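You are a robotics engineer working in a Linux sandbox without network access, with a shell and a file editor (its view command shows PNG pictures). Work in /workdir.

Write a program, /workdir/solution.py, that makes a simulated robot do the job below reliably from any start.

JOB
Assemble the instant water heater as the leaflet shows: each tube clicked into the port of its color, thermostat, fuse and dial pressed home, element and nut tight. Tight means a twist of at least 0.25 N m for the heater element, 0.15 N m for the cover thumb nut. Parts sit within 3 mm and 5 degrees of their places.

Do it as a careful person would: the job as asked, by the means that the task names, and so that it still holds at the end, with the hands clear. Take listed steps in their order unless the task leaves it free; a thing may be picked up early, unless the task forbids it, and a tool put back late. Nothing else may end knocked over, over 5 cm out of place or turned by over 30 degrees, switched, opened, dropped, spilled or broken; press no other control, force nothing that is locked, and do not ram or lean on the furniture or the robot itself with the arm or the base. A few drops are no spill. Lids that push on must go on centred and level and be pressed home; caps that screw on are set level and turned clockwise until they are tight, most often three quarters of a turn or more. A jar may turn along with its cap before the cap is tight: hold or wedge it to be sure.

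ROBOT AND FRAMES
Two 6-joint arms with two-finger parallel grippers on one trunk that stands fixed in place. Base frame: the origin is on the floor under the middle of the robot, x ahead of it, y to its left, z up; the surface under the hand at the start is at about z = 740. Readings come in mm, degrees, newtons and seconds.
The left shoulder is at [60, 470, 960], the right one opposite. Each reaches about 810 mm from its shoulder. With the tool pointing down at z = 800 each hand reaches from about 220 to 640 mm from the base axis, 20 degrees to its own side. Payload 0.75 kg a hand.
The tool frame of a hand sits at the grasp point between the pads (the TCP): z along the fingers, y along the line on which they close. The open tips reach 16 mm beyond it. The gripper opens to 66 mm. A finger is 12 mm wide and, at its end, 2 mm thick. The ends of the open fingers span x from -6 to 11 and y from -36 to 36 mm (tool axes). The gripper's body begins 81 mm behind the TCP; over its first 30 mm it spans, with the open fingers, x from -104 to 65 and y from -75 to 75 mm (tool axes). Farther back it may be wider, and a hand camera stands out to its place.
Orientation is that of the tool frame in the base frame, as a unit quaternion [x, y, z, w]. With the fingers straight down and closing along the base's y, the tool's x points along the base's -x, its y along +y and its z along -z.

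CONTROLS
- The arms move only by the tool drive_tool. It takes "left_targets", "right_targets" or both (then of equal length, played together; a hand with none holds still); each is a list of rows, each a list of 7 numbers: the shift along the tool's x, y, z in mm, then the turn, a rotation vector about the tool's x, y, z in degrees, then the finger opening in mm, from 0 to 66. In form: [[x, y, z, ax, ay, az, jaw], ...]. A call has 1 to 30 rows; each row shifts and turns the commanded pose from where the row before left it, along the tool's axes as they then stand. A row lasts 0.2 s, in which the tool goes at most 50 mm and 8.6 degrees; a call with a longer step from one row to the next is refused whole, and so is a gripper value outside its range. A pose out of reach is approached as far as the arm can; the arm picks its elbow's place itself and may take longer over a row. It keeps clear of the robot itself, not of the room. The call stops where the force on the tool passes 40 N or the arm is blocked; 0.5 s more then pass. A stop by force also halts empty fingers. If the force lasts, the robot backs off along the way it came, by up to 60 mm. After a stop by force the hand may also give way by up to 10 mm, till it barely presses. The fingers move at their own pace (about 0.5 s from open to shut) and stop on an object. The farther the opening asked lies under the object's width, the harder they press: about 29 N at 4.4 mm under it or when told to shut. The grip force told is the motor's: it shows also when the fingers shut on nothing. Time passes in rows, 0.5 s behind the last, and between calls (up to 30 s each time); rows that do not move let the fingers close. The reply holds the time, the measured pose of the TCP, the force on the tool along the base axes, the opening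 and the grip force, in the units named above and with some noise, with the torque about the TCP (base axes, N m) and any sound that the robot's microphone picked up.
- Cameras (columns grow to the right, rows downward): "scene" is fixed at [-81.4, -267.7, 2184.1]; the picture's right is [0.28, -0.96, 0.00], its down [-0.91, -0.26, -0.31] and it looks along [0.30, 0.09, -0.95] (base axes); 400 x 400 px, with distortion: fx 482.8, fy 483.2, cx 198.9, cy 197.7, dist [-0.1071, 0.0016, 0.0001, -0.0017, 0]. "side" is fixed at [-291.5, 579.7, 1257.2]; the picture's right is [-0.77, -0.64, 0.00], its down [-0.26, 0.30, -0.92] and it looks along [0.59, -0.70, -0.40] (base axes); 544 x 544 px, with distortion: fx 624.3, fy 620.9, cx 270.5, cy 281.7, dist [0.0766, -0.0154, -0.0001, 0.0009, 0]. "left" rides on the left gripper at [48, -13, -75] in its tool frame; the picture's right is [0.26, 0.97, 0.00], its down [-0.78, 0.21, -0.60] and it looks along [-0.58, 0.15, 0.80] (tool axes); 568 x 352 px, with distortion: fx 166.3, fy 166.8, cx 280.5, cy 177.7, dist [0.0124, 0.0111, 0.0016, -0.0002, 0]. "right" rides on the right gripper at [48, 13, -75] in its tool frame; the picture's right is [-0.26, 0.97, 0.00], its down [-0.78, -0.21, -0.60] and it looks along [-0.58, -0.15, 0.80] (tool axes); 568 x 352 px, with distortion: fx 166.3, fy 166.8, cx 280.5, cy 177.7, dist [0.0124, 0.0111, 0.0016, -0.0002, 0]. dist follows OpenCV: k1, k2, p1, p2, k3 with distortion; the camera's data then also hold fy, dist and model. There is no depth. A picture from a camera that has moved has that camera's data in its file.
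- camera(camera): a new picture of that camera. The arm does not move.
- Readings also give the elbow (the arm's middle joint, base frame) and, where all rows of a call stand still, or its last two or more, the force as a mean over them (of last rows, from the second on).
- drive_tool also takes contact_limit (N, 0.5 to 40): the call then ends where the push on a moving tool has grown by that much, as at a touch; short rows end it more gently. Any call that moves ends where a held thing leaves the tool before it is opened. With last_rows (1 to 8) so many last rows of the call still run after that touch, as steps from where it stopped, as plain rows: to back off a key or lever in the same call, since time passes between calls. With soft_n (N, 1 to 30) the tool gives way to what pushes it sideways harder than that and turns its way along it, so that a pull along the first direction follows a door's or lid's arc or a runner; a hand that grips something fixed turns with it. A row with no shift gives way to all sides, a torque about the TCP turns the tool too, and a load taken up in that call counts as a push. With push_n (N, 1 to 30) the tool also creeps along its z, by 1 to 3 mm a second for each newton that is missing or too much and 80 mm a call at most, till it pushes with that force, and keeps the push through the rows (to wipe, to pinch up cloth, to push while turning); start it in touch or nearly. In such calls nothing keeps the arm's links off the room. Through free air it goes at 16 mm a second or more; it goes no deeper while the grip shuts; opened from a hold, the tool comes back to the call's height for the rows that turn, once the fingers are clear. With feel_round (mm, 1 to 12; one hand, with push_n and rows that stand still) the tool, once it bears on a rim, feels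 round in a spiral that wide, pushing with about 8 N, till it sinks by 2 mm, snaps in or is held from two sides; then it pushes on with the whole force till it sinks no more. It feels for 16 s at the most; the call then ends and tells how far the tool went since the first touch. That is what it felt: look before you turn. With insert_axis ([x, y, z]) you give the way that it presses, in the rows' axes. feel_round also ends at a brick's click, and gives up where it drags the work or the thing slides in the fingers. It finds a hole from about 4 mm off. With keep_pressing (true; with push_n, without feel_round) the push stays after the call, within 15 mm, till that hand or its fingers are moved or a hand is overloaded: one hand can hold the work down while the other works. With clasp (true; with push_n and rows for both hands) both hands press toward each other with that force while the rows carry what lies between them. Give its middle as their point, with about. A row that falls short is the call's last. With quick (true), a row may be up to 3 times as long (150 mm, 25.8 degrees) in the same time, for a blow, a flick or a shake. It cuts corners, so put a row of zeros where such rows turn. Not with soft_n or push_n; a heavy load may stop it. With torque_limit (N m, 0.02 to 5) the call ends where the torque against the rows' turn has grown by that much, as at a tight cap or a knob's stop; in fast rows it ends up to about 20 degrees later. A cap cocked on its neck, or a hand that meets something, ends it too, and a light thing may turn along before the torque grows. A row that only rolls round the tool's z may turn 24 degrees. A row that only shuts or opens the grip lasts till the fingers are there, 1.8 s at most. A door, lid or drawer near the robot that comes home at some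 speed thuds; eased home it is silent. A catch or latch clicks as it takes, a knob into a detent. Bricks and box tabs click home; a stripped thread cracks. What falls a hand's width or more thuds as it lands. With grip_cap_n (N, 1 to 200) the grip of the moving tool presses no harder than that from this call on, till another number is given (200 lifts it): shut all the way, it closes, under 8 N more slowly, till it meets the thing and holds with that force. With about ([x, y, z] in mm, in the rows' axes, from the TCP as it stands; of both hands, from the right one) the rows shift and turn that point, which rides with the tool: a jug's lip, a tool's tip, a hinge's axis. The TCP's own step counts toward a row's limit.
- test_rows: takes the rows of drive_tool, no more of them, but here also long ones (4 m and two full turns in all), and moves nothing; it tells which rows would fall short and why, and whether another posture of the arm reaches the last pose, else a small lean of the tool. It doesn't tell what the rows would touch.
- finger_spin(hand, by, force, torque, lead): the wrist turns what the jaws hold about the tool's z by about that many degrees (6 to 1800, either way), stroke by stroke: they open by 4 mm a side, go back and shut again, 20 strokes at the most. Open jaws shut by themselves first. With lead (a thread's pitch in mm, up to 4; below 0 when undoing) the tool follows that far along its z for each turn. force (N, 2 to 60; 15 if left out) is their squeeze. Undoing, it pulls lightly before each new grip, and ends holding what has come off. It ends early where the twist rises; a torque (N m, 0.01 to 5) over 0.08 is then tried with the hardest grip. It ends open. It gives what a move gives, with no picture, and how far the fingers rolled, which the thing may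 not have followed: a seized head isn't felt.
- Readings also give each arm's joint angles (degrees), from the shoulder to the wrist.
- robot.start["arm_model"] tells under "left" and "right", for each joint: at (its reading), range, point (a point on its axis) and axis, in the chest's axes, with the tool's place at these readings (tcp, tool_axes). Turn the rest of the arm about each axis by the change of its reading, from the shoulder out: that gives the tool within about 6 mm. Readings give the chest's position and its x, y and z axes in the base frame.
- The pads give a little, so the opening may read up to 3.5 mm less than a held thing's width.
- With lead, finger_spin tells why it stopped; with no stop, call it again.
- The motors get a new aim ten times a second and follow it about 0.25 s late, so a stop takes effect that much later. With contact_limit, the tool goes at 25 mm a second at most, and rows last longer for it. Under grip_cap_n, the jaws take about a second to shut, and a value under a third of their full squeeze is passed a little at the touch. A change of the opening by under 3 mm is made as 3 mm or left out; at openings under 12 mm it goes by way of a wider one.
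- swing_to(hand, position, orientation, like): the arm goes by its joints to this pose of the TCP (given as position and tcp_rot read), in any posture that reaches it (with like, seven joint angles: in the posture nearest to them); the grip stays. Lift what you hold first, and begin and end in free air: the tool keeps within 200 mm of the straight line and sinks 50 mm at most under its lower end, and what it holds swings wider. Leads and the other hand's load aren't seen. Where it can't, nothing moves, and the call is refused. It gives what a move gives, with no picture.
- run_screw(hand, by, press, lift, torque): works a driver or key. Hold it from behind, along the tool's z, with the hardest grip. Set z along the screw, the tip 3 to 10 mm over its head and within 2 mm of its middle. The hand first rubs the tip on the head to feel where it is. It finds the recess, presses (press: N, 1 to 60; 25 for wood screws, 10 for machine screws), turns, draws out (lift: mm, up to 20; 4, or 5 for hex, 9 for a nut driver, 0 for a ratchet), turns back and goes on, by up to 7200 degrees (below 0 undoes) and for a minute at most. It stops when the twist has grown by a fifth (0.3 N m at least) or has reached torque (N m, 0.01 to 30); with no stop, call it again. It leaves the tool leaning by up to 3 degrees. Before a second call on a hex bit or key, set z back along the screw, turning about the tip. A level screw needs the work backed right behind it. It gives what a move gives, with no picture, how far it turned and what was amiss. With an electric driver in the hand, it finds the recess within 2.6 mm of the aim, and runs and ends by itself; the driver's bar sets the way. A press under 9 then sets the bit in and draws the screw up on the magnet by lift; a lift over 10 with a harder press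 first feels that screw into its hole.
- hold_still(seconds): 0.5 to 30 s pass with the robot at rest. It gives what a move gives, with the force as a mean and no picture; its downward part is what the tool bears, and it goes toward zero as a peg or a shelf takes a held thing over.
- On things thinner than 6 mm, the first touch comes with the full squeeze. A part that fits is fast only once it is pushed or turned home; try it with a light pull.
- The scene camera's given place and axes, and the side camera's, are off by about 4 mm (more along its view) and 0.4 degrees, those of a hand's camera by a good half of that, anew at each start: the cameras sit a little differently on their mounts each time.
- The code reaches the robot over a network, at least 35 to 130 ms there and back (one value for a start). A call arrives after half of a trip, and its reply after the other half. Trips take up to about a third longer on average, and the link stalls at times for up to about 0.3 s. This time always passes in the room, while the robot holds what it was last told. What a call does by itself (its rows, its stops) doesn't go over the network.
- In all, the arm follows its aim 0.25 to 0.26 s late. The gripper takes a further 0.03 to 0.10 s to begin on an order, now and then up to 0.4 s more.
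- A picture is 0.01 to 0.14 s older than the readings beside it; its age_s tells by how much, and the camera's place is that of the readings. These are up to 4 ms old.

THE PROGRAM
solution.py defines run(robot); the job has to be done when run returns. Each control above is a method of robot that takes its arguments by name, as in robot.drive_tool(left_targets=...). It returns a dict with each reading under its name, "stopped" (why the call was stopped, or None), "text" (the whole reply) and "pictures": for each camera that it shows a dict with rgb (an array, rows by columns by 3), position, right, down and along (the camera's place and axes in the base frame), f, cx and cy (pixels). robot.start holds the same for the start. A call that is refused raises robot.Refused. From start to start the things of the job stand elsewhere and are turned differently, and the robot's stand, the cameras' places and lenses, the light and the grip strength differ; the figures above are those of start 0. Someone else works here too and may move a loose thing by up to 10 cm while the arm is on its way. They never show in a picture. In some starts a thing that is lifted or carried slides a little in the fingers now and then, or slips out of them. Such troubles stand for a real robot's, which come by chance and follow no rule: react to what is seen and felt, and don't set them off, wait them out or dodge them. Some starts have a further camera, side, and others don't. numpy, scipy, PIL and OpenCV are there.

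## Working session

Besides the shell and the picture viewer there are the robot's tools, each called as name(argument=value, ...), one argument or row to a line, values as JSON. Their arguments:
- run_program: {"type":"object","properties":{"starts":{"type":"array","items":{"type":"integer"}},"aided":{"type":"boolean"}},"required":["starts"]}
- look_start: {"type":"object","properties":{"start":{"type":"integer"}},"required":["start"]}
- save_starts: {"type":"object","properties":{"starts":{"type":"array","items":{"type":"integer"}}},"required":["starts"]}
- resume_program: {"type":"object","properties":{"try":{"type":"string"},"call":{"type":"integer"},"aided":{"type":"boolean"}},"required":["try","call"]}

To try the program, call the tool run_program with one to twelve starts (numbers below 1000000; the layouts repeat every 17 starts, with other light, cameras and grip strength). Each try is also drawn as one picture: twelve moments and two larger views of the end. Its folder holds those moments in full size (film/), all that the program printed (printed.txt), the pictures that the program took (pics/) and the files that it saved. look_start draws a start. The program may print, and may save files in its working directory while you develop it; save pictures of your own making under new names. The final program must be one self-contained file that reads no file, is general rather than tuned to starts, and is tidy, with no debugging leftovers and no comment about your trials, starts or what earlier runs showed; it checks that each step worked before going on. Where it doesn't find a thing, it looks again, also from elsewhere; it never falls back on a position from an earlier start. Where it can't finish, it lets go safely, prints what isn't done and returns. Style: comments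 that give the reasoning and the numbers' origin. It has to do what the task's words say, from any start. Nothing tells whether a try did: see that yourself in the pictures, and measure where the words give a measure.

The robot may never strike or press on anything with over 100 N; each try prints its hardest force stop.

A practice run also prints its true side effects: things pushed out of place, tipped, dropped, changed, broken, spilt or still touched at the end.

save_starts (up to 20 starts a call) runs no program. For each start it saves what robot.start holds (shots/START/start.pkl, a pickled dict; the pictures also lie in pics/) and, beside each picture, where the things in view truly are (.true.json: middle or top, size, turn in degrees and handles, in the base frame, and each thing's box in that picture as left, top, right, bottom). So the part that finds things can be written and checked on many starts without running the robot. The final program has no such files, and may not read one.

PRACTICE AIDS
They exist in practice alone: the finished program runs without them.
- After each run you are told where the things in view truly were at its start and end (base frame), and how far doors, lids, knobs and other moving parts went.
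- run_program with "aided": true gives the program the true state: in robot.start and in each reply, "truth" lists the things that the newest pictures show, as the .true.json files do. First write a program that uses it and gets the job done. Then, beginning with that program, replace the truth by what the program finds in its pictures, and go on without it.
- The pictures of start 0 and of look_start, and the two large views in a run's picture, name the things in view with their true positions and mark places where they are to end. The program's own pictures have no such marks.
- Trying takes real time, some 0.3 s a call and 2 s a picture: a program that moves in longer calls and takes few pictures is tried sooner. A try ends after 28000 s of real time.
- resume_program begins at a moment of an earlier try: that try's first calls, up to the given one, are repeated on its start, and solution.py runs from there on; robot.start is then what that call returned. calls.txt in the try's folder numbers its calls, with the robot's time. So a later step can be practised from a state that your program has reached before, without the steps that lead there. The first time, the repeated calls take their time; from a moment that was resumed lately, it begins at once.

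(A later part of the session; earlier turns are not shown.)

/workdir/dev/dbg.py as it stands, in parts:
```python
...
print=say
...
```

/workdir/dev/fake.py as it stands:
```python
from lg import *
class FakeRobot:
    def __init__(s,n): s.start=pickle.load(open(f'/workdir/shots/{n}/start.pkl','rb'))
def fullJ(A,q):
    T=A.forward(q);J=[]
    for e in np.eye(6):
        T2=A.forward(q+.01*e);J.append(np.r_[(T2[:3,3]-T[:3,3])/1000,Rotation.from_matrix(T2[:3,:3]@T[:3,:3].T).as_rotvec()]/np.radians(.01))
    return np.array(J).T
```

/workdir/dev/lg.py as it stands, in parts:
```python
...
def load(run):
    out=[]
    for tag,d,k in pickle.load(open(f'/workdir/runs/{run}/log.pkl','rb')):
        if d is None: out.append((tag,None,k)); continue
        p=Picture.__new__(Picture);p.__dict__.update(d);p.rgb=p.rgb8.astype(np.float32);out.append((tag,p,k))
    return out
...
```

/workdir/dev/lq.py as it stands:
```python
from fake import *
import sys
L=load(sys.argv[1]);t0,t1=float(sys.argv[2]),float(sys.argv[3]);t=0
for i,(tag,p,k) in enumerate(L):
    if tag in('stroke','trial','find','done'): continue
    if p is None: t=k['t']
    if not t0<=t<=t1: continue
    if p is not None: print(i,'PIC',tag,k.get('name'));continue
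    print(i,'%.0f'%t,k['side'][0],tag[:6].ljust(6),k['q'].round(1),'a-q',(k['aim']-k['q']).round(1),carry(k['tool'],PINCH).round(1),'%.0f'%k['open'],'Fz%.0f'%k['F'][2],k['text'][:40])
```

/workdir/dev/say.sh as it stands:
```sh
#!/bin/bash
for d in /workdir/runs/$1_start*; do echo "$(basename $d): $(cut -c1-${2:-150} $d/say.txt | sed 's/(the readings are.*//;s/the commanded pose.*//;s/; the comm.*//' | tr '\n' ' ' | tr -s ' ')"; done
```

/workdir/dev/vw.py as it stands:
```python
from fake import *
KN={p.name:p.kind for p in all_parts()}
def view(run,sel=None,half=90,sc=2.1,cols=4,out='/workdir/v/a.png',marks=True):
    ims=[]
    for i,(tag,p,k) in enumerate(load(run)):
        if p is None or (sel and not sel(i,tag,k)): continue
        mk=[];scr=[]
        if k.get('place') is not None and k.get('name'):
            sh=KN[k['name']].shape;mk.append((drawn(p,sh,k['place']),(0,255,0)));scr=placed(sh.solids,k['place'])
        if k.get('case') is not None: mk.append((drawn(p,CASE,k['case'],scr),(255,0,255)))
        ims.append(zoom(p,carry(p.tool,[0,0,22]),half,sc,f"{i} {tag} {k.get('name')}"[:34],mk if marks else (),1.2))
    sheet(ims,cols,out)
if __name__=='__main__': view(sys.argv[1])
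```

run_program(
  starts=[35,52,54,55,56,41,40,42,43,44,45,46],
)

```text
start 35: the program ran to its end; ended at 2214 s after 1358 calls; force stops 1, the hardest at 40 N; side effects: none; picture: runs/033_start35/film.png
truly, at the start (base frame, mm): instant heater case middle [384.0, -59.0, 839.0], turned -64.0 degrees; heater gasket middle [292.0, 272.0, 748.0], turned -89.0 degrees; port collet middle [366.0, -287.0, 751.0], turned -98.0 degrees; port collet middle [356.0, -357.0, 751.0], turned -98.0 degrees; port collet middle [346.0, -426.0, 751.0], turned -98.0 degrees; wiring cover middle [482.0, 204.0, 768.0], turned -89.0 degrees; heater element middle [298.0, 132.0, 790.0], turned -89.0 degrees; thermostat middle [297.0, 202.0, 766.0], turned -89.0 degrees; thermal fuse middle [367.0, 272.0, 752.0], turned -89.0 degrees; cover thumb nut middle [284.0, -295.0, 750.0], turned -98.0 degrees; thermostat dial middle [270.0, -394.0, 751.0], turned -98.0 degrees; blue inlet tube middle [465.0, -302.0, 794.0], turned -98.0 degrees; white vent tube middle [455.0, -371.0, 794.0], turned -98.0 degrees; red outlet tube middle [445.0, -440.0, 794.0], turned -98.0 degrees; heater tray middle [397.0, 203.0, 778.0], turned -89.0 degrees; tube tray middle [376.0, -359.0, 757.0], turned -98.0 degrees
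truly, at the end (base frame, mm): instant heater case middle [383.0, -59.0, 839.0], turned -64.0 degrees; heater gasket middle [345.0, -25.0, 883.0], turned -157.0 degrees; port collet middle [427.0, -38.0, 892.0], turned -80.0 degrees; port collet middle [402.0, 11.0, 892.0], turned -51.0 degrees; port collet middle [451.0, -88.0, 892.0], turned -145.0 degrees; wiring cover middle [365.0, -68.0, 903.0], turned -62.0 degrees; heater element middle [345.0, -25.0, 861.0], turned -90.0 degrees; thermostat middle [402.0, -108.0, 902.0], turned -63.0 degrees; thermal fuse middle [367.0, -124.0, 887.0], turned 177.0 degrees; cover thumb nut middle [368.0, -73.0, 934.0], turned -85.0 degrees; thermostat dial middle [402.0, -108.0, 922.0], turned -6.0 degrees; blue inlet tube middle [403.0, 12.0, 929.0], turned -63.0 degrees; white vent tube middle [427.0, -38.0, 929.0], turned -79.0 degrees; red outlet tube middle [451.0, -87.0, 929.0], turned -59.0 degrees; tube tray middle [376.0, -360.0, 757.0], turned -98.0 degrees; heater tray middle [398.0, 203.0, 778.0], turned -89.0 degrees

start 52: the program ran to its end; ended at 2328 s after 1396 calls; force stops 0; side effects: none; picture: runs/033_start52/film.png
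truly, at the start (base frame, mm): instant heater case middle [384.0, -59.0, 839.0], turned -64.0 degrees; heater gasket middle [292.0, 272.0, 748.0], turned -89.0 degrees; port collet middle [366.0, -287.0, 751.0], turned -98.0 degrees; port collet middle [356.0, -357.0, 751.0], turned -98.0 degrees; port collet middle [346.0, -426.0, 751.0], turned -98.0 degrees; wiring cover middle [482.0, 204.0, 768.0], turned -89.0 degrees; heater element middle [298.0, 132.0, 790.0], turned -89.0 degrees; thermostat middle [297.0, 202.0, 766.0], turned -89.0 degrees; thermal fuse middle [367.0, 272.0, 752.0], turned -89.0 degrees; cover thumb nut middle [284.0, -296.0, 750.0], turned -98.0 degrees; thermostat dial middle [270.0, -395.0, 751.0], turned -98.0 degrees; blue inlet tube middle [465.0, -302.0, 794.0], turned -98.0 degrees; white vent tube middle [455.0, -371.0, 794.0], turned -98.0 degrees; red outlet tube middle [445.0, -440.0, 794.0], turned -98.0 degrees; tube tray middle [376.0, -360.0, 757.0], turned -98.0 degrees; heater tray middle [397.0, 203.0, 778.0], turned -89.0 degrees
truly, at the end (base frame, mm): instant heater case middle [382.0, -59.0, 839.0], turned -63.0 degrees; heater gasket middle [342.0, -26.0, 883.0], turned -156.0 degrees; port collet middle [424.0, -38.0, 892.0], turned -84.0 degrees; port collet middle [449.0, -87.0, 892.0], turned -140.0 degrees; port collet middle [399.0, 11.0, 892.0], turned -50.0 degrees; wiring cover middle [364.0, -68.0, 903.0], turned -63.0 degrees; heater element middle [343.0, -26.0, 861.0], turned -99.0 degrees; thermostat middle [400.0, -108.0, 902.0], turned -63.0 degrees; cover thumb nut middle [366.0, -74.0, 934.0], turned -80.0 degrees; thermostat dial middle [400.0, -108.0, 922.0], turned -105.0 degrees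; blue inlet tube middle [400.0, 11.0, 929.0], turned -69.0 degrees; white vent tube middle [424.0, -38.0, 929.0], turned -80.0 degrees; red outlet tube middle [449.0, -87.0, 929.0], turned -59.0 degrees; tube tray middle [375.0, -360.0, 757.0], turned -98.0 degrees; heater tray middle [397.0, 203.0, 778.0], turned -90.0 degrees; instant water heater leaflet middle [705.0, -292.0, 873.0], turned -91.0 degrees

start 54: the program ran to its end; ended at 1037 s after 502 calls; force stops 5, the hardest at 40 N; side effects: none; picture: runs/033_start54/film.png
truly, at the start (base frame, mm): instant heater case middle [459.0, -69.0, 839.0], turned -121.0 degrees; heater gasket middle [321.0, 271.0, 748.0], turned -93.0 degrees; port collet middle [404.0, -272.0, 751.0], turned -90.0 degrees; port collet middle [404.0, -342.0, 751.0], turned -90.0 degrees; port collet middle [404.0, -412.0, 751.0], turned -90.0 degrees; wiring cover middle [506.0, 190.0, 768.0], turned -93.0 degrees; heater element middle [318.0, 131.0, 790.0], turned -93.0 degrees; thermostat middle [322.0, 201.0, 766.0], turned -93.0 degrees; thermal fuse middle [396.0, 267.0, 752.0], turned -93.0 degrees; cover thumb nut middle [324.0, -292.0, 750.0], turned -90.0 degrees; thermostat dial middle [324.0, -392.0, 751.0], turned -90.0 degrees; blue inlet tube middle [504.0, -271.0, 794.0], turned -90.0 degrees; white vent tube middle [504.0, -341.0, 794.0], turned -90.0 degrees; red outlet tube middle [504.0, -411.0, 794.0], turned -90.0 degrees; tube tray middle [424.0, -342.0, 757.0], turned -90.0 degrees; heater tray middle [422.0, 195.0, 778.0], turned -93.0 degrees
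truly, at the end (base frame, mm): instant heater case middle [458.0, -68.0, 839.0], turned -120.0 degrees; heater gasket middle [465.0, -17.0, 883.0], turned 92.0 degrees; port collet middle [404.0, -272.0, 751.0], turned -90.0 degrees; port collet middle [404.0, -342.0, 751.0], turned -90.0 degrees; port collet middle [404.0, -412.0, 751.0], turned -90.0 degrees; wiring cover middle [506.0, 189.0, 768.0], turned -93.0 degrees; heater element middle [465.0, -17.0, 865.0], turned 118.0 degrees; thermostat middle [321.0, 199.0, 766.0], turned -93.0 degrees; thermal fuse middle [395.0, 265.0, 752.0], turned -93.0 degrees; cover thumb nut middle [324.0, -292.0, 750.0], turned -90.0 degrees; thermostat dial middle [324.0, -392.0, 751.0], turned -90.0 degrees; blue inlet tube middle [504.0, -271.0, 794.0], turned -90.0 degrees; white vent tube middle [504.0, -341.0, 794.0], turned -90.0 degrees; red outlet tube middle [504.0, -411.0, 794.0], turned -90.0 degrees; tube tray middle [424.0, -342.0, 757.0], turned -90.0 degrees; heater tray middle [421.0, 194.0, 778.0], turned -93.0 degrees

start 55: the program ran to its end; ended at 2117 s after 1197 calls; force stops 2, the hardest at 40 N; side effects: none; picture: runs/033_start55/film.png
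truly, at the start (base frame, mm): instant heater case middle [435.0, -65.0, 839.0], turned -61.0 degrees; heater gasket middle [332.0, 266.0, 748.0], turned -83.0 degrees; port collet middle [401.0, -258.0, 751.0], turned -87.0 degrees; port collet middle [405.0, -328.0, 751.0], turned -87.0 degrees; port collet middle [409.0, -398.0, 751.0], turned -87.0 degrees; wiring cover middle [529.0, 219.0, 768.0], turned -83.0 degrees; heater element middle [353.0, 127.0, 790.0], turned -83.0 degrees; thermostat middle [345.0, 197.0, 766.0], turned -83.0 degrees; thermal fuse middle [407.0, 275.0, 752.0], turned -83.0 degrees; cover thumb nut middle [322.0, -282.0, 750.0], turned -87.0 degrees; thermostat dial middle [328.0, -382.0, 751.0], turned -87.0 degrees; blue inlet tube middle [501.0, -253.0, 794.0], turned -87.0 degrees; white vent tube middle [505.0, -323.0, 794.0], turned -87.0 degrees; red outlet tube middle [509.0, -392.0, 794.0], turned -87.0 degrees; tube tray middle [425.0, -327.0, 757.0], turned -87.0 degrees; heater tray middle [445.0, 209.0, 778.0], turned -83.0 degrees
truly, at the end (base frame, mm): instant heater case middle [432.0, -66.0, 839.0], turned -59.0 degrees; heater gasket middle [391.0, -35.0, 883.0], turned -95.0 degrees; port collet middle [445.0, 6.0, 892.0], turned 138.0 degrees; port collet middle [501.0, -89.0, 892.0], turned -71.0 degrees; port collet middle [473.0, -41.0, 892.0], turned -68.0 degrees; wiring cover middle [415.0, -76.0, 903.0], turned -61.0 degrees; heater element middle [391.0, -36.0, 861.0], turned -87.0 degrees; thermostat middle [454.0, -113.0, 902.0], turned -59.0 degrees; thermal fuse middle [422.0, -133.0, 887.0], turned -175.0 degrees; cover thumb nut middle [418.0, -81.0, 934.0], turned -84.0 degrees; thermostat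 dial middle [454.0, -113.0, 922.0], turned -102.0 degrees; blue inlet tube middle [445.0, 6.0, 929.0], turned -77.0 degrees; white vent tube middle [473.0, -42.0, 929.0], turned -55.0 degrees; red outlet tube middle [501.0, -89.0, 929.0], turned -55.0 degrees; tube tray middle [424.0, -328.0, 757.0], turned -87.0 degrees; heater tray middle [444.0, 209.0, 778.0], turned -83.0 degrees

start 56: the program ran to its end; ended at 1844 s after 1089 calls; force stops 3, the hardest at 40 N; side effects: none; picture: runs/033_start56/film.png
truly, at the start (base frame, mm): instant heater case middle [460.0, -72.0, 839.0], turned -58.0 degrees; heater gasket middle [354.0, 288.0, 748.0], turned -96.0 degrees; port collet middle [396.0, -265.0, 751.0], turned -91.0 degrees; port collet middle [394.0, -335.0, 751.0], turned -91.0 degrees; port collet middle [392.0, -405.0, 751.0], turned -91.0 degrees; wiring cover middle [501.0, 168.0, 768.0], turned 11.0 degrees; heater element middle [344.0, 148.0, 790.0], turned -96.0 degrees; thermostat middle [351.0, 218.0, 766.0], turned -96.0 degrees; thermal fuse middle [429.0, 279.0, 752.0], turned -96.0 degrees; cover thumb nut middle [315.0, -283.0, 750.0], turned -91.0 degrees; thermostat dial middle [313.0, -383.0, 751.0], turned -91.0 degrees; blue inlet tube middle [496.0, -267.0, 794.0], turned -91.0 degrees; white vent tube middle [494.0, -337.0, 794.0], turned -91.0 degrees; red outlet tube middle [492.0, -407.0, 794.0], turned -91.0 degrees; tube tray middle [414.0, -335.0, 757.0], turned -91.0 degrees; heater tray middle [451.0, 207.0, 778.0], turned -96.0 degrees
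truly, at the end (base frame, mm): instant heater case middle [458.0, -73.0, 839.0], turned -57.0 degrees; heater gasket middle [416.0, -44.0, 883.0], turned -149.0 degrees; port collet middle [528.0, -93.0, 892.0], turned -43.0 degrees; port collet middle [498.0, -47.0, 892.0], turned -27.0 degrees; port collet middle [468.0, -1.0, 892.0], turned 51.0 degrees; wiring cover middle [441.0, -83.0, 903.0], turned -59.0 degrees; heater element middle [415.0, -44.0, 861.0], turned -105.0 degrees; thermostat middle [482.0, -119.0, 902.0], turned -57.0 degrees; thermal fuse middle [450.0, -140.0, 887.0], turned 176.0 degrees; cover thumb nut middle [444.0, -89.0, 934.0], turned -104.0 degrees; thermostat dial middle [482.0, -119.0, 922.0], turned -107.0 degrees; blue inlet tube middle [468.0, -1.0, 929.0], turned -76.0 degrees; white vent tube middle [498.0, -47.0, 929.0], turned -57.0 degrees; red outlet tube middle [528.0, -93.0, 929.0], turned -63.0 degrees; tube tray middle [414.0, -335.0, 757.0], turned -91.0 degrees; heater tray middle [451.0, 207.0, 778.0], turned -96.0 degrees

start 41: the program ran to its end; ended at 2461 s after 1355 calls; force stops 2, the hardest at 40 N; side effects: none; picture: runs/033_start41/film.png
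truly, at the start (base frame, mm): instant heater case middle [453.0, -33.0, 839.0], turned -17.0 degrees; heater gasket middle [326.0, 286.0, 748.0], turned -89.0 degrees; port collet middle [408.0, -298.0, 751.0], turned -85.0 degrees; port collet middle [415.0, -368.0, 751.0], turned -85.0 degrees; port collet middle [421.0, -438.0, 751.0], turned -85.0 degrees; wiring cover middle [517.0, 219.0, 768.0], turned -89.0 degrees; heater element middle [332.0, 146.0, 790.0], turned -89.0 degrees; thermostat middle [332.0, 216.0, 766.0], turned -89.0 degrees; thermal fuse middle [401.0, 287.0, 752.0], turned -89.0 degrees; cover thumb nut middle [330.0, -326.0, 750.0], turned -85.0 degrees; thermostat dial middle [340.0, -425.0, 751.0], turned -85.0 degrees; blue inlet tube middle [508.0, -289.0, 794.0], turned -85.0 degrees; white vent tube middle [514.0, -359.0, 794.0], turned -85.0 degrees; red outlet tube middle [521.0, -428.0, 794.0], turned -85.0 degrees; heater tray middle [432.0, 218.0, 778.0], turned -89.0 degrees; tube tray middle [435.0, -366.0, 757.0], turned -85.0 degrees
truly, at the end (base frame, mm): instant heater case middle [452.0, -33.0, 839.0], turned -17.0 degrees; heater gasket middle [401.0, -38.0, 883.0], turned 148.0 degrees; port collet middle [466.0, 12.0, 892.0], turned -35.0 degrees; port collet middle [519.0, -3.0, 892.0], turned -34.0 degrees; port collet middle [413.0, 29.0, 892.0], turned 108.0 degrees; wiring cover middle [447.0, -52.0, 903.0], turned -17.0 degrees; heater element middle [402.0, -39.0, 861.0], turned -92.0 degrees; thermostat middle [501.0, -53.0, 902.0], turned 164.0 degrees; thermal fuse middle [490.0, -90.0, 887.0], turned -133.0 degrees; cover thumb nut middle [452.0, -54.0, 934.0], turned -99.0 degrees; thermostat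 dial middle [501.0, -53.0, 922.0], turned 135.0 degrees; blue inlet tube middle [414.0, 29.0, 929.0], turned -64.0 degrees; white vent tube middle [466.0, 13.0, 929.0], turned -42.0 degrees; red outlet tube middle [519.0, -3.0, 929.0], turned 147.0 degrees; tube tray middle [434.0, -367.0, 757.0], turned -85.0 degrees; heater tray middle [432.0, 218.0, 778.0], turned -89.0 degrees

start 40: the program ran to its end; ended at 2188 s after 1317 calls; force stops 0; side effects: none; picture: runs/033_start40/film.png
truly, at the start (base frame, mm): instant heater case middle [441.0, -134.0, 839.0], turned 115.0 degrees; heater gasket middle [374.0, 207.0, 748.0], turned -95.0 degrees; port collet middle [394.0, -357.0, 751.0], turned -88.0 degrees; port collet middle [396.0, -427.0, 751.0], turned -88.0 degrees; port collet middle [397.0, -497.0, 751.0], turned -88.0 degrees; wiring cover middle [558.0, 121.0, 768.0], turned -95.0 degrees; heater element middle [367.0, 67.0, 790.0], turned -95.0 degrees; thermostat middle [373.0, 137.0, 766.0], turned -95.0 degrees; thermal fuse middle [449.0, 201.0, 752.0], turned -95.0 degrees; cover thumb nut middle [314.0, -379.0, 750.0], turned -88.0 degrees; thermostat dial middle [317.0, -479.0, 751.0], turned -88.0 degrees; blue inlet tube middle [494.0, -354.0, 794.0], turned -88.0 degrees; white vent tube middle [496.0, -424.0, 794.0], turned -88.0 degrees; red outlet tube middle [497.0, -494.0, 794.0], turned -88.0 degrees; tube tray middle [416.0, -426.0, 757.0], turned -88.0 degrees; instant water heater leaflet middle [745.0, -369.0, 873.0], turned -92.0 degrees
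truly, at the end (base frame, mm): instant heater case middle [442.0, -136.0, 839.0], turned 114.0 degrees; heater gasket middle [479.0, -170.0, 883.0], turned 172.0 degrees; port collet middle [420.0, -206.0, 892.0], turned 56.0 degrees; port collet middle [398.0, -156.0, 892.0], turned -118.0 degrees; port collet middle [375.0, -106.0, 892.0], turned 23.0 degrees; wiring cover middle [461.0, -127.0, 903.0], turned 117.0 degrees; heater element middle [479.0, -170.0, 861.0], turned -94.0 degrees; thermostat middle [425.0, -86.0, 902.0], turned -66.0 degrees; thermal fuse middle [459.0, -71.0, 887.0], turned 166.0 degrees; cover thumb nut middle [457.0, -122.0, 934.0], turned -85.0 degrees; thermostat dial middle [425.0, -86.0, 922.0], turned 2.0 degrees; blue inlet tube middle [421.0, -206.0, 929.0], turned -63.0 degrees; white vent tube middle [398.0, -156.0, 929.0], turned -49.0 degrees; red outlet tube middle [375.0, -106.0, 929.0], turned -35.0 degrees; tube tray middle [416.0, -426.0, 757.0], turned -88.0 degrees; heater tray middle [472.0, 127.0, 778.0], turned -95.0 degrees

start 42: the program ran to its end; ended at 1933 s after 1152 calls; force stops 1, the hardest at 43 N; side effects: none; picture: runs/033_start42/film.png
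truly, at the start (base frame, mm): instant heater case middle [363.0, -63.0, 839.0], turned -165.0 degrees; heater gasket middle [302.0, 263.0, 748.0], turned -89.0 degrees; port collet middle [365.0, -251.0, 751.0], turned -99.0 degrees; port collet middle [355.0, -320.0, 751.0], turned -99.0 degrees; port collet middle [344.0, -389.0, 751.0], turned -99.0 degrees; wiring cover middle [493.0, 197.0, 768.0], turned -89.0 degrees; heater element middle [309.0, 124.0, 790.0], turned -89.0 degrees; thermostat middle [308.0, 194.0, 766.0], turned -89.0 degrees; thermal fuse middle [377.0, 265.0, 752.0], turned -89.0 degrees; cover thumb nut middle [283.0, -258.0, 750.0], turned -99.0 degrees; thermostat dial middle [268.0, -357.0, 751.0], turned -99.0 degrees; blue inlet tube middle [464.0, -266.0, 794.0], turned -99.0 degrees; white vent tube middle [453.0, -335.0, 794.0], turned -99.0 degrees; red outlet tube middle [443.0, -404.0, 794.0], turned -99.0 degrees; tube tray middle [374.0, -323.0, 757.0], turned -99.0 degrees; heater tray middle [408.0, 195.0, 778.0], turned -89.0 degrees
truly, at the end (base frame, mm): instant heater case middle [363.0, -61.0, 839.0], turned -165.0 degrees; heater gasket middle [404.0, -30.0, 883.0], turned -123.0 degrees; port collet middle [429.0, -94.0, 892.0], turned -82.0 degrees; port collet middle [375.0, -108.0, 892.0], turned -151.0 degrees; port collet middle [322.0, -122.0, 892.0], turned -124.0 degrees; wiring cover middle [358.0, -42.0, 903.0], turned -165.0 degrees; heater element middle [404.0, -30.0, 861.0], turned -140.0 degrees; thermostat middle [312.0, -70.0, 902.0], turned -165.0 degrees; thermal fuse middle [302.0, -33.0, 887.0], turned -105.0 degrees; cover thumb nut middle [352.0, -44.0, 934.0], turned -61.0 degrees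; thermostat dial middle [312.0, -70.0, 922.0], turned 132.0 degrees; blue inlet tube middle [429.0, -94.0, 929.0], turned -82.0 degrees; white vent tube middle [375.0, -108.0, 929.0], turned -73.0 degrees; red outlet tube middle [322.0, -122.0, 929.0], turned -56.0 degrees; tube tray middle [374.0, -323.0, 757.0], turned -99.0 degrees; heater tray middle [408.0, 195.0, 778.0], turned -89.0 degrees

start 43: the program ran to its end; ended at 2091 s after 1213 calls; force stops 2, the hardest at 40 N; side effects: none; picture: runs/033_start43/film.png
truly, at the start (base frame, mm): instant heater case middle [435.0, -135.0, 839.0], turned -29.0 degrees; heater gasket middle [358.0, 210.0, 748.0], turned -88.0 degrees; port collet middle [401.0, -363.0, 751.0], turned -91.0 degrees; port collet middle [399.0, -433.0, 751.0], turned -91.0 degrees; port collet middle [397.0, -503.0, 751.0], turned -91.0 degrees; wiring cover middle [550.0, 145.0, 768.0], turned -88.0 degrees; heater element middle [367.0, 70.0, 790.0], turned -88.0 degrees; thermostat middle [365.0, 140.0, 766.0], turned -88.0 degrees; thermal fuse middle [433.0, 212.0, 752.0], turned -88.0 degrees; cover thumb nut middle [320.0, -381.0, 750.0], turned -91.0 degrees; thermostat dial middle [318.0, -481.0, 751.0], turned -91.0 degrees; blue inlet tube middle [501.0, -365.0, 794.0], turned -91.0 degrees; white vent tube middle [499.0, -435.0, 794.0], turned -91.0 degrees; red outlet tube middle [497.0, -505.0, 794.0], turned -91.0 degrees; tube tray middle [419.0, -433.0, 757.0], turned -91.0 degrees; heater tray middle [465.0, 143.0, 778.0], turned -88.0 degrees
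truly, at the end (base frame, mm): instant heater case middle [435.0, -135.0, 839.0], turned -29.0 degrees; heater gasket middle [384.0, -129.0, 883.0], turned 154.0 degrees; port collet middle [458.0, -93.0, 892.0], turned -124.0 degrees; port collet middle [410.0, -66.0, 892.0], turned -154.0 degrees; port collet middle [506.0, -120.0, 892.0], turned 19.0 degrees; wiring cover middle [425.0, -153.0, 903.0], turned -28.0 degrees; heater element middle [384.0, -130.0, 861.0], turned -122.0 degrees; thermostat middle [478.0, -164.0, 902.0], turned 152.0 degrees; thermal fuse middle [460.0, -198.0, 887.0], turned -146.0 degrees; cover thumb nut middle [431.0, -155.0, 934.0], turned -73.0 degrees; thermostat dial middle [478.0, -164.0, 922.0], turned -66.0 degrees; blue inlet tube middle [410.0, -66.0, 929.0], turned -56.0 degrees; white vent tube middle [458.0, -93.0, 929.0], turned -55.0 degrees; red outlet tube middle [506.0, -119.0, 929.0], turned -48.0 degrees; tube tray middle [420.0, -433.0, 757.0], turned -92.0 degrees; heater tray middle [465.0, 142.0, 778.0], turned -88.0 degrees

start 44: the program ran to its end; ended at 2112 s after 1224 calls; force stops 3, the hardest at 40 N; side effects: none; picture: runs/033_start44/film.png
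truly, at the start (base frame, mm): instant heater case middle [413.0, -127.0, 839.0], turned -114.0 degrees; heater gasket middle [310.0, 195.0, 748.0], turned -85.0 degrees; port collet middle [418.0, -331.0, 751.0], turned -90.0 degrees; port collet middle [418.0, -401.0, 751.0], turned -90.0 degrees; port collet middle [419.0, -471.0, 751.0], turned -90.0 degrees; wiring cover middle [505.0, 142.0, 768.0], turned -85.0 degrees; heater element middle [327.0, 56.0, 790.0], turned -85.0 degrees; thermostat middle [321.0, 126.0, 766.0], turned -85.0 degrees; thermal fuse middle [384.0, 202.0, 752.0], turned -85.0 degrees; cover thumb nut middle [338.0, -352.0, 750.0], turned -90.0 degrees; thermostat dial middle [339.0, -452.0, 751.0], turned -90.0 degrees; blue inlet tube middle [518.0, -330.0, 794.0], turned -90.0 degrees; white vent tube middle [518.0, -400.0, 794.0], turned -90.0 degrees; red outlet tube middle [519.0, -470.0, 794.0], turned -90.0 degrees; tube tray middle [438.0, -401.0, 757.0], turned -90.0 degrees
truly, at the end (base frame, mm): instant heater case middle [412.0, -124.0, 839.0], turned -115.0 degrees; heater gasket middle [413.0, -74.0, 883.0], turned -170.0 degrees; port collet middle [432.0, -195.0, 892.0], turned 25.0 degrees; port collet middle [455.0, -144.0, 892.0], turned -161.0 degrees; port collet middle [478.0, -95.0, 892.0], turned 26.0 degrees; wiring cover middle [393.0, -116.0, 903.0], turned -115.0 degrees; heater element middle [413.0, -73.0, 861.0], turned -107.0 degrees; thermostat middle [385.0, -169.0, 902.0], turned -115.0 degrees; thermal fuse middle [351.0, -154.0, 887.0], turned 147.0 degrees; cover thumb nut middle [391.0, -121.0, 934.0], turned -66.0 degrees; thermostat dial middle [385.0, -169.0, 922.0], turned -41.0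 degrees; blue inlet tube middle [478.0, -94.0, 929.0], turned -66.0 degrees; white vent tube middle [455.0, -144.0, 929.0], turned -68.0 degrees; red outlet tube middle [432.0, -194.0, 929.0], turned -55.0 degrees; tube tray middle [437.0, -401.0, 757.0], turned -90.0 degrees; heater tray middle [420.0, 134.0, 778.0], turned -85.0 degrees

start 45: the program ran to its end; ended at 2046 s after 1198 calls; force stops 0; side effects: none; picture: runs/033_start45/film.png
truly, at the start (base frame, mm): instant heater case middle [438.0, -139.0, 839.0], turned 93.0 degrees; heater gasket middle [335.0, 230.0, 748.0], turned -94.0 degrees; port collet middle [420.0, -365.0, 751.0], turned -99.0 degrees; port collet middle [409.0, -434.0, 751.0], turned -99.0 degrees; port collet middle [398.0, -503.0, 751.0], turned -99.0 degrees; wiring cover middle [519.0, 146.0, 768.0], turned -94.0 degrees; heater element middle [329.0, 90.0, 790.0], turned -94.0 degrees; thermostat middle [334.0, 160.0, 766.0], turned -94.0 degrees; thermal fuse middle [409.0, 224.0, 752.0], turned -94.0 degrees; cover thumb nut middle [338.0, -372.0, 750.0], turned -99.0 degrees; thermostat dial middle [322.0, -471.0, 751.0], turned -99.0 degrees; blue inlet tube middle [519.0, -381.0, 794.0], turned -99.0 degrees; white vent tube middle [508.0, -450.0, 794.0], turned -99.0 degrees; red outlet tube middle [496.0, -520.0, 794.0], turned -99.0 degrees; tube tray middle [429.0, -438.0, 757.0], turned -99.0 degrees; instant water heater leaflet middle [749.0, -364.0, 873.0], turned -95.0 degrees
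truly, at the end (base frame, mm): instant heater case middle [438.0, -140.0, 839.0], turned 93.0 degrees; heater gasket middle [461.0, -185.0, 883.0], turned 161.0 degrees; port collet middle [391.0, -142.0, 892.0], turned -126.0 degrees; port collet middle [393.0, -197.0, 892.0], turned -138.0 degrees; port collet middle [388.0, -87.0, 892.0], turned 34.0 degrees; wiring cover middle [459.0, -138.0, 903.0], turned 93.0 degrees; heater element middle [461.0, -185.0, 861.0], turned -143.0 degrees; thermostat middle [441.0, -87.0, 902.0], turned -86.0 degrees; thermal fuse middle [479.0, -85.0, 887.0], turned 154.0 degrees; cover thumb nut middle [458.0, -132.0, 934.0], turned -92.0 degrees; thermostat dial middle [441.0, -87.0, 922.0], turned -36.0 degrees; blue inlet tube middle [393.0, -197.0, 929.0], turned -83.0 degrees; white vent tube middle [391.0, -142.0, 929.0], turned -53.0 degrees; red outlet tube middle [388.0, -87.0, 929.0], turned -52.0 degrees; tube tray middle [429.0, -437.0, 757.0], turned -99.0 degrees; heater tray middle [433.0, 150.0, 778.0], turned -94.0 degrees

start 46: the program ran to its end; ended at 1917 s after 1132 calls; force stops 0; side effects: none; picture: runs/033_start46/film.png
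truly, at the start (base frame, mm): instant heater case middle [369.0, -122.0, 839.0], turned -114.0 degrees; heater gasket middle [345.0, 223.0, 748.0], turned -89.0 degrees; port collet middle [401.0, -320.0, 751.0], turned -86.0 degrees; port collet middle [406.0, -390.0, 751.0], turned -86.0 degrees; port collet middle [411.0, -460.0, 751.0], turned -86.0 degrees; wiring cover middle [535.0, 155.0, 768.0], turned -89.0 degrees; heater element middle [351.0, 83.0, 790.0], turned -89.0 degrees; thermostat middle [350.0, 153.0, 766.0], turned -89.0 degrees; thermal fuse middle [420.0, 224.0, 752.0], turned -89.0 degrees; cover thumb nut middle [323.0, -346.0, 750.0], turned -86.0 degrees; thermostat dial middle [330.0, -445.0, 751.0], turned -86.0 degrees; blue inlet tube middle [501.0, -313.0, 794.0], turned -86.0 degrees; white vent tube middle [506.0, -383.0, 794.0], turned -86.0 degrees; red outlet tube middle [511.0, -452.0, 794.0], turned -86.0 degrees; tube tray middle [426.0, -388.0, 757.0], turned -86.0 degrees; heater tray middle [450.0, 154.0, 778.0], turned -89.0 degrees
truly, at the end (base frame, mm): instant heater case middle [367.0, -122.0, 839.0], turned -114.0 degrees; heater gasket middle [368.0, -71.0, 883.0], turned -149.0 degrees; port collet middle [389.0, -191.0, 892.0], turned 17.0 degrees; port collet middle [411.0, -141.0, 892.0], turned -122.0 degrees; port collet middle [434.0, -91.0, 892.0], turned 43.0 degrees; wiring cover middle [349.0, -114.0, 903.0], turned -114.0 degrees; heater element middle [368.0, -71.0, 861.0], turned -109.0 degrees; thermostat middle [342.0, -167.0, 902.0], turned -113.0 degrees; thermal fuse middle [307.0, -152.0, 887.0], turned 128.0 degrees; cover thumb nut middle [347.0, -119.0, 934.0], turned -57.0 degrees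; thermostat dial middle [342.0, -167.0, 922.0], turned -35.0 degrees; blue inlet tube middle [434.0, -91.0, 929.0], turned -50.0 degrees; white vent tube middle [411.0, -141.0, 929.0], turned -64.0 degrees; red outlet tube middle [389.0, -191.0, 929.0], turned -45.0 degrees; tube tray middle [426.0, -388.0, 757.0], turned -86.0 degrees; heater tray middle [449.0, 152.0, 778.0], turned -89.0 degrees
```

```bash
cd /workdir; dev/say.sh 033 150
```

```text
033_start35: gas:l0+u+0.1 ele:l6+0.3 Trouble: the thermostat does not go into its seat. t 816 ?------- ['install', 'put_in'] Trouble: the thermostat does not go into its seat. t 981 ------- ['install', 'put_in'] the:r0---+c fus:r0??+c col:r6+0.4 col:r6+0.3 ! 1474 stopped in row 6 (right hand): the force on the tool passed its limit at 40 N col:r0+0.9 cov:r0+-0.0 thu:r0+0.5 dia:r0+c blu:r12+c whi:r9+c red:r3+c 
033_start40: gas:r0+0.1 ele:r12+0.7 Trouble: the thermostat does not go into its seat. t 912 ------- ['install', 'put_in'] the:r0+c Trouble: the fuse is not where it was seen. t 981 ['hand_over', 'take', 'pick', 'straddle', 'ss', 'see_standing'] fus:r0??+c col:r0+0.1 col:r0+0.3 col:r0+-0.9 cov:r0+0.0 thu:r0??-??-??-??-?-+1.6 ! 1988 heard: pop dia:r0+c red:r0+c whi:r0+c blu:r0+c 
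033_start41: gas:r0+0.1 ele:l18u+0.8 the:r18?+c fus:r0?+c ! 1152 stopped in row 3 (right hand): the force on the tool passed its limit at 40 N col:l24???-??-+-0.0 ! 1313 stopped in row 4 (left hand): the force on the tool passed its limit at 40 N col:l12+0.3 col:l0?+-0.4 cov:r6+0.5 thu:r6---+-0.1 dia:r12+c HOOK red tube Trouble: the red tube does not go into its seat. t 2222 u ['install', 'put_in'] red:r30+c whi:r24u+c blu:r18+c 
033_start42: gas:r0+0.0 HOOK element Trouble: the element does not go into its seat. t 396 ['install', 'put_in'] ele:r18+0.9 the:r0?+c fus:l0-+c ! 994 stopped in row 6 (right hand): the force on the tool passed its limit at 43 N col:r6+1.4 col:r0+-0.4 col:r0+-0.2 cov:r0+0.3 thu:r0+0.1 ! 1715 heard: pop dia:r3+c blu:r0u+c whi:r0+c red:r0+c 
033_start43: gas:r0+0.2 ele:r12+0.9 the:r0-----+c fus:r0+c ! 1112 stopped in row 6 (right hand): the force on the tool passed its limit at 40 N col:r0+0.0 col:r0+1.0 ! 1272 stopped in row 6 (right hand): the force on the tool passed its limit at 40 N col:r0+0.8 cov:r0+-0.0 thu:r0+-0.0 dia:r0+c red:r6+c whi:r0+c blu:r0+c 
033_start44: gas:r0+-0.0 ele:r6+1.0 the:r0+c Trouble: the fuse is not where it was seen. t 780 ['hand_over', 'take', 'pick', 'straddle', 'ss', 'see_standing'] fus:r0??+c ! 1029 stopped in row 6 (right hand): the force on the tool passed its limit at 40 N ! 1051 stopped in row 3 (right hand): the force on the tool passed its limit at 40 N col:r0+1.4 col:r0+0.7 ! 1221 stopped in row 5 (right hand): the force on the tool passed its limit at 40 N col:r0+0.6 cov:r0+0.2 thu:r0?-+-0.1 dia:r0+c HOOK blue tube Trouble: the blue tube does not go into its seat. t 1905 ['install', 'put_in'] blu:r6+c whi:r0+c red:r0+c 
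033_start45: gas:r0-+0.1 ele:r15+0.7 the:r0?+c fus:r0+c col:r0+u0.9 col:r0+u0.9 col:r0+-0.0 cov:r0+0.7 thu:r0+-0.0 dia:r0+c red:r0+c HOOK white tube Trouble: the white tube does not go into its seat. t 1905 ['install', 'put_in'] whi:r0+c blu:r0u+c 
033_start46: gas:r0+0.0 HOOK element Trouble: the element met something on its way down. t 360 ['install', 'put_in', 'put_back', 'set_down'] ele:r15+0.9 the:r0+c fus:r0+c col:r0+0.2 col:r0+0.4 col:r0+0.2 cov:r0+-0.2 thu:r0+-0.2 dia:r0+c blu:r0+c whi:r0+c red:r0+c 
033_start52: gas:l0+u+u+u+0.0 HOOK element Trouble: the element does not go into its seat. t 324 ['install', 'put_in'] ele:l6+0.5 the:r0?-+c Trouble: the fuse does not go into its seat. t 1125 ?--?-?-??-??-?-? ['install', 'put_in'] Trouble: the fuse does not go into its seat. t 1260 +++?? ['install', 'put_in'] fus:r0+c col:r6+0.7 col:r6+-0.3 col:r0+0.0 cov:r0+-0.2 thu:r0+0.9 dia:r0+c blu:r12+c whi:r6+c red:r3+c 
033_start54: gas:l15+0.1 Trouble: the element stands 4.7 mm high. t 342 + ['install'] Trouble: the gasket is not seen in its seat. t 363 uuuu ['install', 'put_in', 'see_seated'] ! 387 stopped in row 2 (right hand): the force on the tool passed its limit at 40 N Trouble: stopped in row 2 (right hand): the force on the tool passed its limit at 40 N t 387 ['install', 'put_in', 'fetch', 'take', 'pick', 'straddle', 'lower', 'dip', 'send'] ! 408 stopped in row 9 (right hand): the force on the tool passed its limit at 40 N Trouble: stopped in row 9 (right hand): the force on the tool passed its limit at 40 N t 408 ['install', 'put_in', 'fetch', 'take', 'pick', 'straddle', 'lower', 'dip', 'send'] ! 428 stopped in row 9 (right hand): the force on the tool passed its limit at 40 N Trouble: stopped in row 9 (right hand): the force on the tool passed its limit at 40 N t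 428 ['install', 'put_in', 'fetch', 'take', 'pick', 'straddle', 'lower', 'dip', 'send'] ! 447 stopped in row 9 (right hand): the force on the tool passed its limit at 40 N Trouble: stopped in row 9 (right hand): the force on the tool passed its limit at 40 N t 447 ['install', 'put_in', 'fetch', 'take', 'pick', 'straddle', 'lower', 'dip', 'send'] ! 470 stopped in row 5 (right hand): the force on the tool passed its limit at 40 N Trouble: stopped in row 5 (right hand): the force on the tool passed its limit at 40 N t 470 ['install', 'put_in', 'fetch', 'take', 'pick', 'straddle', 'line_up', 'nudge', 'send'] Trouble: the gasket cannot be found. t 652 ['install', 'put_in', 'fetch', 'locate'] Trouble: the gasket cannot be found. t 746 ['install', 'put_in', 'fetch', 'locate'] Trouble: the gasket cannot be found. t 840 ['install', 'put_in', 'fetch', 'locate'] Trouble: the gasket cannot be found. t 935 ['install', 'put_in', 'fetch', 'locate'] Trouble: the gasket cannot be found. t 1030 ['install', 'put_in', 'fetch', 'locate'] Not done: element, thermostat, fuse, collet for the blue port, collet for the white port, collet for the red port, cover, thumb nut, dial, blue tube, 
033_start55: Trouble: the gasket is not seen in its seat. t 235 +u+uuuu ['install', 'put_in', 'see_seated'] gas:r0+-0.2 ele:l15+0.4 the:r0+c fus:r0+c col:l9?+0.2 ! 1206 stopped in row 6 (right hand): the force on the tool passed its limit at 40 N col:r9+0.4 ! 1289 stopped in row 3 (right hand): the force on the tool passed its limit at 40 N col:r6+-0.4 cov:r0+0.1 thu:r0+0.4 dia:r0+c HOOK blue tube Trouble: the blue tube met something on its way down. t 1932 ['install', 'put_in', 'put_back', 'set_down'] blu:r21+c whi:r15+c red:r12+c 
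033_start56: gas:r0+-0.1 ele:l21+0.5 the:r0+c fus:r0?+c ! 950 stopped in row 6 (right hand): the force on the tool passed its limit at 40 N col:r15+-0.5 ! 1036 stopped in row 6 (right hand): the force on the tool passed its limit at 40 N col:r12+-0.9 ! 1112 stopped in row 3 (right hand): the force on the tool passed its limit at 40 N col:r9+-0.6 cov:r0+0.1 thu:r0+0.6 dia:r0+c blu:r21+c whi:r18+c red:r15+c 
```

```bash
cd /workdir/dev; python3 lq.py 033_start54 272 345 | cut -c1-150 | grep -v nudge; python3 - <<'E'
from vw import *
L=load('033_start54')
for i,(tag,p,k) in enumerate(L):
    if tag=='stroke': print(i,k)
    if tag=='trial': print(i,k['t'],k['name'],k['a'].round(1),k['b'].round(1),k['ok'],k['F'],k['lean'])
    if tag=='roll' : print(i,k['M'],k['F'],k['open'])
idx=[i for i,(t,p,k) in enumerate(L) if p is not None and k.get('name')=='element'];print(idx)
idx=idx[-8:]
view('033_start54',lambda i,t,k:i in idx,half=90,sc=2,cols=4)
E
```

```text
111 273 r dip    [48.4 39.7 58.7 -0.8 61.7  5.4] a-q [-0.2 -0.6 -0.6  0.1 -0.2 -0.1] [466.7 -22.4 905.5] 43 Fz-2 
112 277 r circle [48.3 40.  58.8 -0.9 61.6  5.4] a-q [-0.1 -0.9 -0.7  0.2 -0.1 -0.1] [467.1 -23.4 902.1] 43 Fz-2 
113 278 r dip    [48.3 40.6 58.5 -0.7 61.7  5.4] a-q [-0.1 -0.8 -0.4 -0.1 -0.2 -0.1] [467.3 -23.1 897.1] 43 Fz0 
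114 282 r circle [48.2 40.7 58.8 -0.7 61.4  5.5] a-q [-0.  -0.9 -0.7 -0.1  0.1 -0.2] [467.6 -23.4 895. ] 43 Fz-2 
116 284 r ease   [48.2 41.1 58.  -0.6 62.3  5.4] a-q [ 0.  -1.7 -0.1 -0.1 -0.8  0.2] [467.4 -23.3 895.2] 43 Fz-2 
117 285 r grip   [48.3 41.  57.8 -0.8 62.3  5.5] a-q [-0.  -1.7  0.1  0.1 -0.9  0.1] [468.  -23.1 896.7] 54 Fz-2 
118 287 r follow [48.2 40.6 54.5 -0.8 66.1  5.3] a-q [ 0.  -1.6 -0.3  0.1 -0.4  0.1] [468.7 -23.1 917.3] 54 Fz-1 
119 PIC seated element
120 290 r follow [48.3 36.4 54.3 -1.  67.3  5.4] a-q [ 0.  -1.4 -0.5  0.1 -0.2  0. ] [467.8 -24.7 961.9] 54 Fz0 
121 293 r follow [ 47.8  44.3  38.1   1.2  80.7 -29.2] a-q [-0.1 -1.5 -0.2  0.2 -0.5 -0. ] [470.9 -19.8 966.9] 54 Fz-2 
122 295 r follow [ 47.8  48.6  37.8   1.2  80.6 -29.2] a-q [-0.  -2.   0.   0.1 -0.4 -0.1] [470.9 -19.8 922.6] 54 Fz-2 
123 PIC standing element
124 298 r dip    [ 47.8  50.5  38.7   1.4  80.3 -29.2] a-q [-0.  -0.7 -0.8 -0.1 -0.1 -0.1] [468.1 -22.3 897.3] 54 Fz-2 
125 300 r dip    [ 47.8  50.6  38.7   1.4  79.8 -29.3] a-q [-0.  -0.5 -0.8 -0.   0.4 -0. ] [469.4 -20.9 897. ] 54 Fz2 
126 301 r dip    [ 47.8  50.8  38.6   1.3  80.2 -29.2] a-q [-0.  -0.5 -0.7  0.  -0.  -0.1] [468.6 -22.2 894.1] 54 Fz2 
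127 PIC standing element
128 302 r dip    [ 47.7  51.2  39.    1.5  80.2 -29.4] a-q [ 0.  -0.5 -1.1 -0.1  0.1  0.1] [467.5 -23.3 887.9] 54 Fz-0 
129 303 r dip    [ 47.7  51.2  38.8   1.5  80.3 -29.4] a-q [ 0.  -2.3 -1.  -0.1 -0.1  0.1] [467.5 -23.5 889.2] 54 Fz-4 
130 305 r dip    [ 47.7  51.   38.5   1.3  80.5 -29.2] a-q [ 0.  -2.3 -0.6  0.1 -0.3 -0. ] [468.6 -23.  893.4] 54 Fz-3 
131 306 r dip    [ 47.7  51.   38.7   1.3  79.8 -29.2] a-q [ 0.  -0.6 -0.9  0.   0.4 -0. ] [469.4 -21.8 892.1] 54 Fz4 
132 307 r dip    [ 47.8  51.4  38.3   1.3  80.7 -29.3] a-q [ 0.  -0.9 -0.4  0.  -0.5  0. ] [467.9 -23.2 889.8] 54 Fz-2 
133 309 r grip   [ 47.7  51.6  38.    1.3  80.5 -29.2] a-q [ 0.1 -1.  -0.2  0.1 -0.3 -0.1] [469.4 -22.9 889.6] 43 Fz4 
134 310 r dip    [ 47.7  51.7  37.8   1.3  80.8 -29.2] a-q [ 0.1 -0.7  0.   0.  -0.6 -0. ] [469.3 -23.  889.6] 43 Fz-0 
135 312 r roll   [47.8 51.8 37.7  0.9 80.9 -9.7] a-q [-0.  -0.8  0.2  0.2 -0.8  0.5] [468.5 -22.9 889.2] 43 Fz4 
136 313 r roll   [48.  51.5 38.4  0.2 80.2 10.3] a-q [-0.2 -0.5 -0.6  0.6 -0.1  0.5] [468.1 -22.6 888. ] 43 Fz0 
137 315 r roll   [48.  51.6 38.3  0.2 80.4 30. ] a-q [-0.2 -0.7 -0.5  0.4 -0.2  0.7] [467.6 -22.2 887. ] 43 Fz3 
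139 316 r roll   [47.9 51.9 37.8  0.4 80.9 29.9] a-q [-0.2 -1.   0.1  0.2 -0.7 -0.1] [467.5 -22.2 887. ] 43 Fz4 
140 318 r grip   [47.9 52.  37.7  0.5 80.9 29.9] a-q [-0.2 -1.   0.2  0.  -0.7 -0.1] [467.1 -21.7 887.1] 54 Fz-0 
141 321 r roll   [ 47.9  52.   38.1   1.1  80.3 -28.9] a-q [-0.2 -1.  -0.2  0.3 -0.1 -0.4] [468.1 -21.7 885.2] 54 Fz0 
143 324 r dip    [ 47.9  52.   37.6   1.   80.8 -29.4] a-q [-0.2 -2.5  0.3  0.  -0.3 -0. ] [468.7 -21.9 888. ] 54 Fz1 
144 325 r dip    [ 47.9  51.9  37.7   0.9  81.1 -29.4] a-q [-0.1 -2.8  0.2  0.1 -0.6 -0. ] [468.  -23.3 888.1] 54 Fz-4 
145 326 r dip    [ 47.9  51.5  37.4   0.8  81.1 -29.4] a-q [-0.2 -2.8  0.4  0.2 -0.6  0. ] [469.2 -22.3 893.8] 54 Fz-0 
146 327 r dip    [ 47.9  51.9  37.6   0.8  80.8 -29.4] a-q [-0.2 -1.   0.3  0.2 -0.3  0. ] [469.1 -22.  889. ] 54 Fz2 
147 329 r grip   [ 47.8  52.2  37.7   1.1  80.8 -29.5] a-q [-0.  -1.2  0.1 -0.1 -0.3  0.1] [469.1 -23.2 885.1] 43 Fz0 
148 331 r dip    [ 47.8  52.2  37.7   1.1  80.8 -29.5] a-q [-0.  -0.6  0.2 -0.1 -0.3  0.1] [469.2 -23.2 885. ] 43 Fz1 
149 332 r roll   [ 47.9  52.2  37.6   0.5  80.7 -10.1] a-q [-0.2 -0.7  0.2  0.2 -0.3  0.7] [468.7 -22.8 884.8] 43 Fz10 
150 334 r roll   [48.  52.2 37.9  0.2 80.5 10.1] a-q [-0.3 -0.7  0.   0.3 -0.1  0.5] [468.  -22.2 883.8] 43 Fz1 
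151 335 r roll   [48.3 52.4 37.4 -0.7 80.9 29.2] a-q [-0.5 -0.9  0.5  0.9 -0.4  1.4] [468.  -21.7 884.2] 43 Fz8 
152 336 r roll   [48.2 52.2 37.7 -0.6 80.6 34.6] a-q [-0.5 -0.7  0.1  0.8 -0.1  1. ] [468.2 -21.7 884.2] 43 Fz6 
154 337 r roll   [48.2 52.3 37.7 -0.6 80.7 34.7] a-q [-0.5 -0.7  0.2  0.8 -0.2 -0.1] [468.2 -21.7 884.3] 43 Fz7 
155 339 r grip   [48.2 52.3 37.5 -0.5 80.8 34.7] a-q [-0.5 -0.8  0.3  0.6 -0.3 -0.1] [467.7 -21.2 884.5] 54 Fz-0 
156 341 r follow [48.2 53.4 30.5 -0.6 86.8 34.5] a-q [-0.  -2.   0.5  0.2 -0.8 -0. ] [468.3 -21.3 909.9] 54 Fz-2 
157 PIC seated element
66 194.3 gasket [0.3 0.2 7.2] [ 0.7 -0.7  1.3] True -0.3 15
115 282.1 element [-1.  -0.3 73.7] [ 2.7 -1.2  5.2] True -1.8 21
135 [-0.34 -0.32  0.13] [-5.5 -6.1  4. ] 43.3
136 [-0.39 -0.45  0.11] [-12.3 -13.    0.2] 43.2
137 [-0.78 -0.17  0.13] [1.3 2.9 3.4] 43.2
138 {'t': 314.8, 'name': 'element', 'turned': np.float64(60.0), 'torques': array([15, 15, 15, 20, 20, 24]), 'z': np.float64(887.0386200799669)}
139 [-0.1   0.18 -0.15] [-1.6  0.6  3.8] 43.2
141 [ 0.11 -0.01 -0.1 ] [-7.  -8.4  0. ] 54.2
149 [-0.37 -0.12  0.12] [ 8.4 10.2 10.5] 43.0
150 [-0.37 -0.2   0.12] [-7.9 -7.9  1. ] 43.0
151 [-1.02 -0.27  0.41] [6.2 6.6 8. ] 43.0
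152 [-0.94 -0.28  0.37] [4.8 7.6 6.1] 43.0
153 {'t': 336.4, 'name': 'element', 'turned': np.float64(120.0), 'torques': array([15, 15, 15, 20, 20, 24, 17, 18, 56]), 'z': np.float64(884.2059763312996)}
154 [-0.93 -0.18 -0.21] [2.8 5.6 6.7] 43.0
[79, 83, 97, 99, 102, 119, 123, 127, 157]
```

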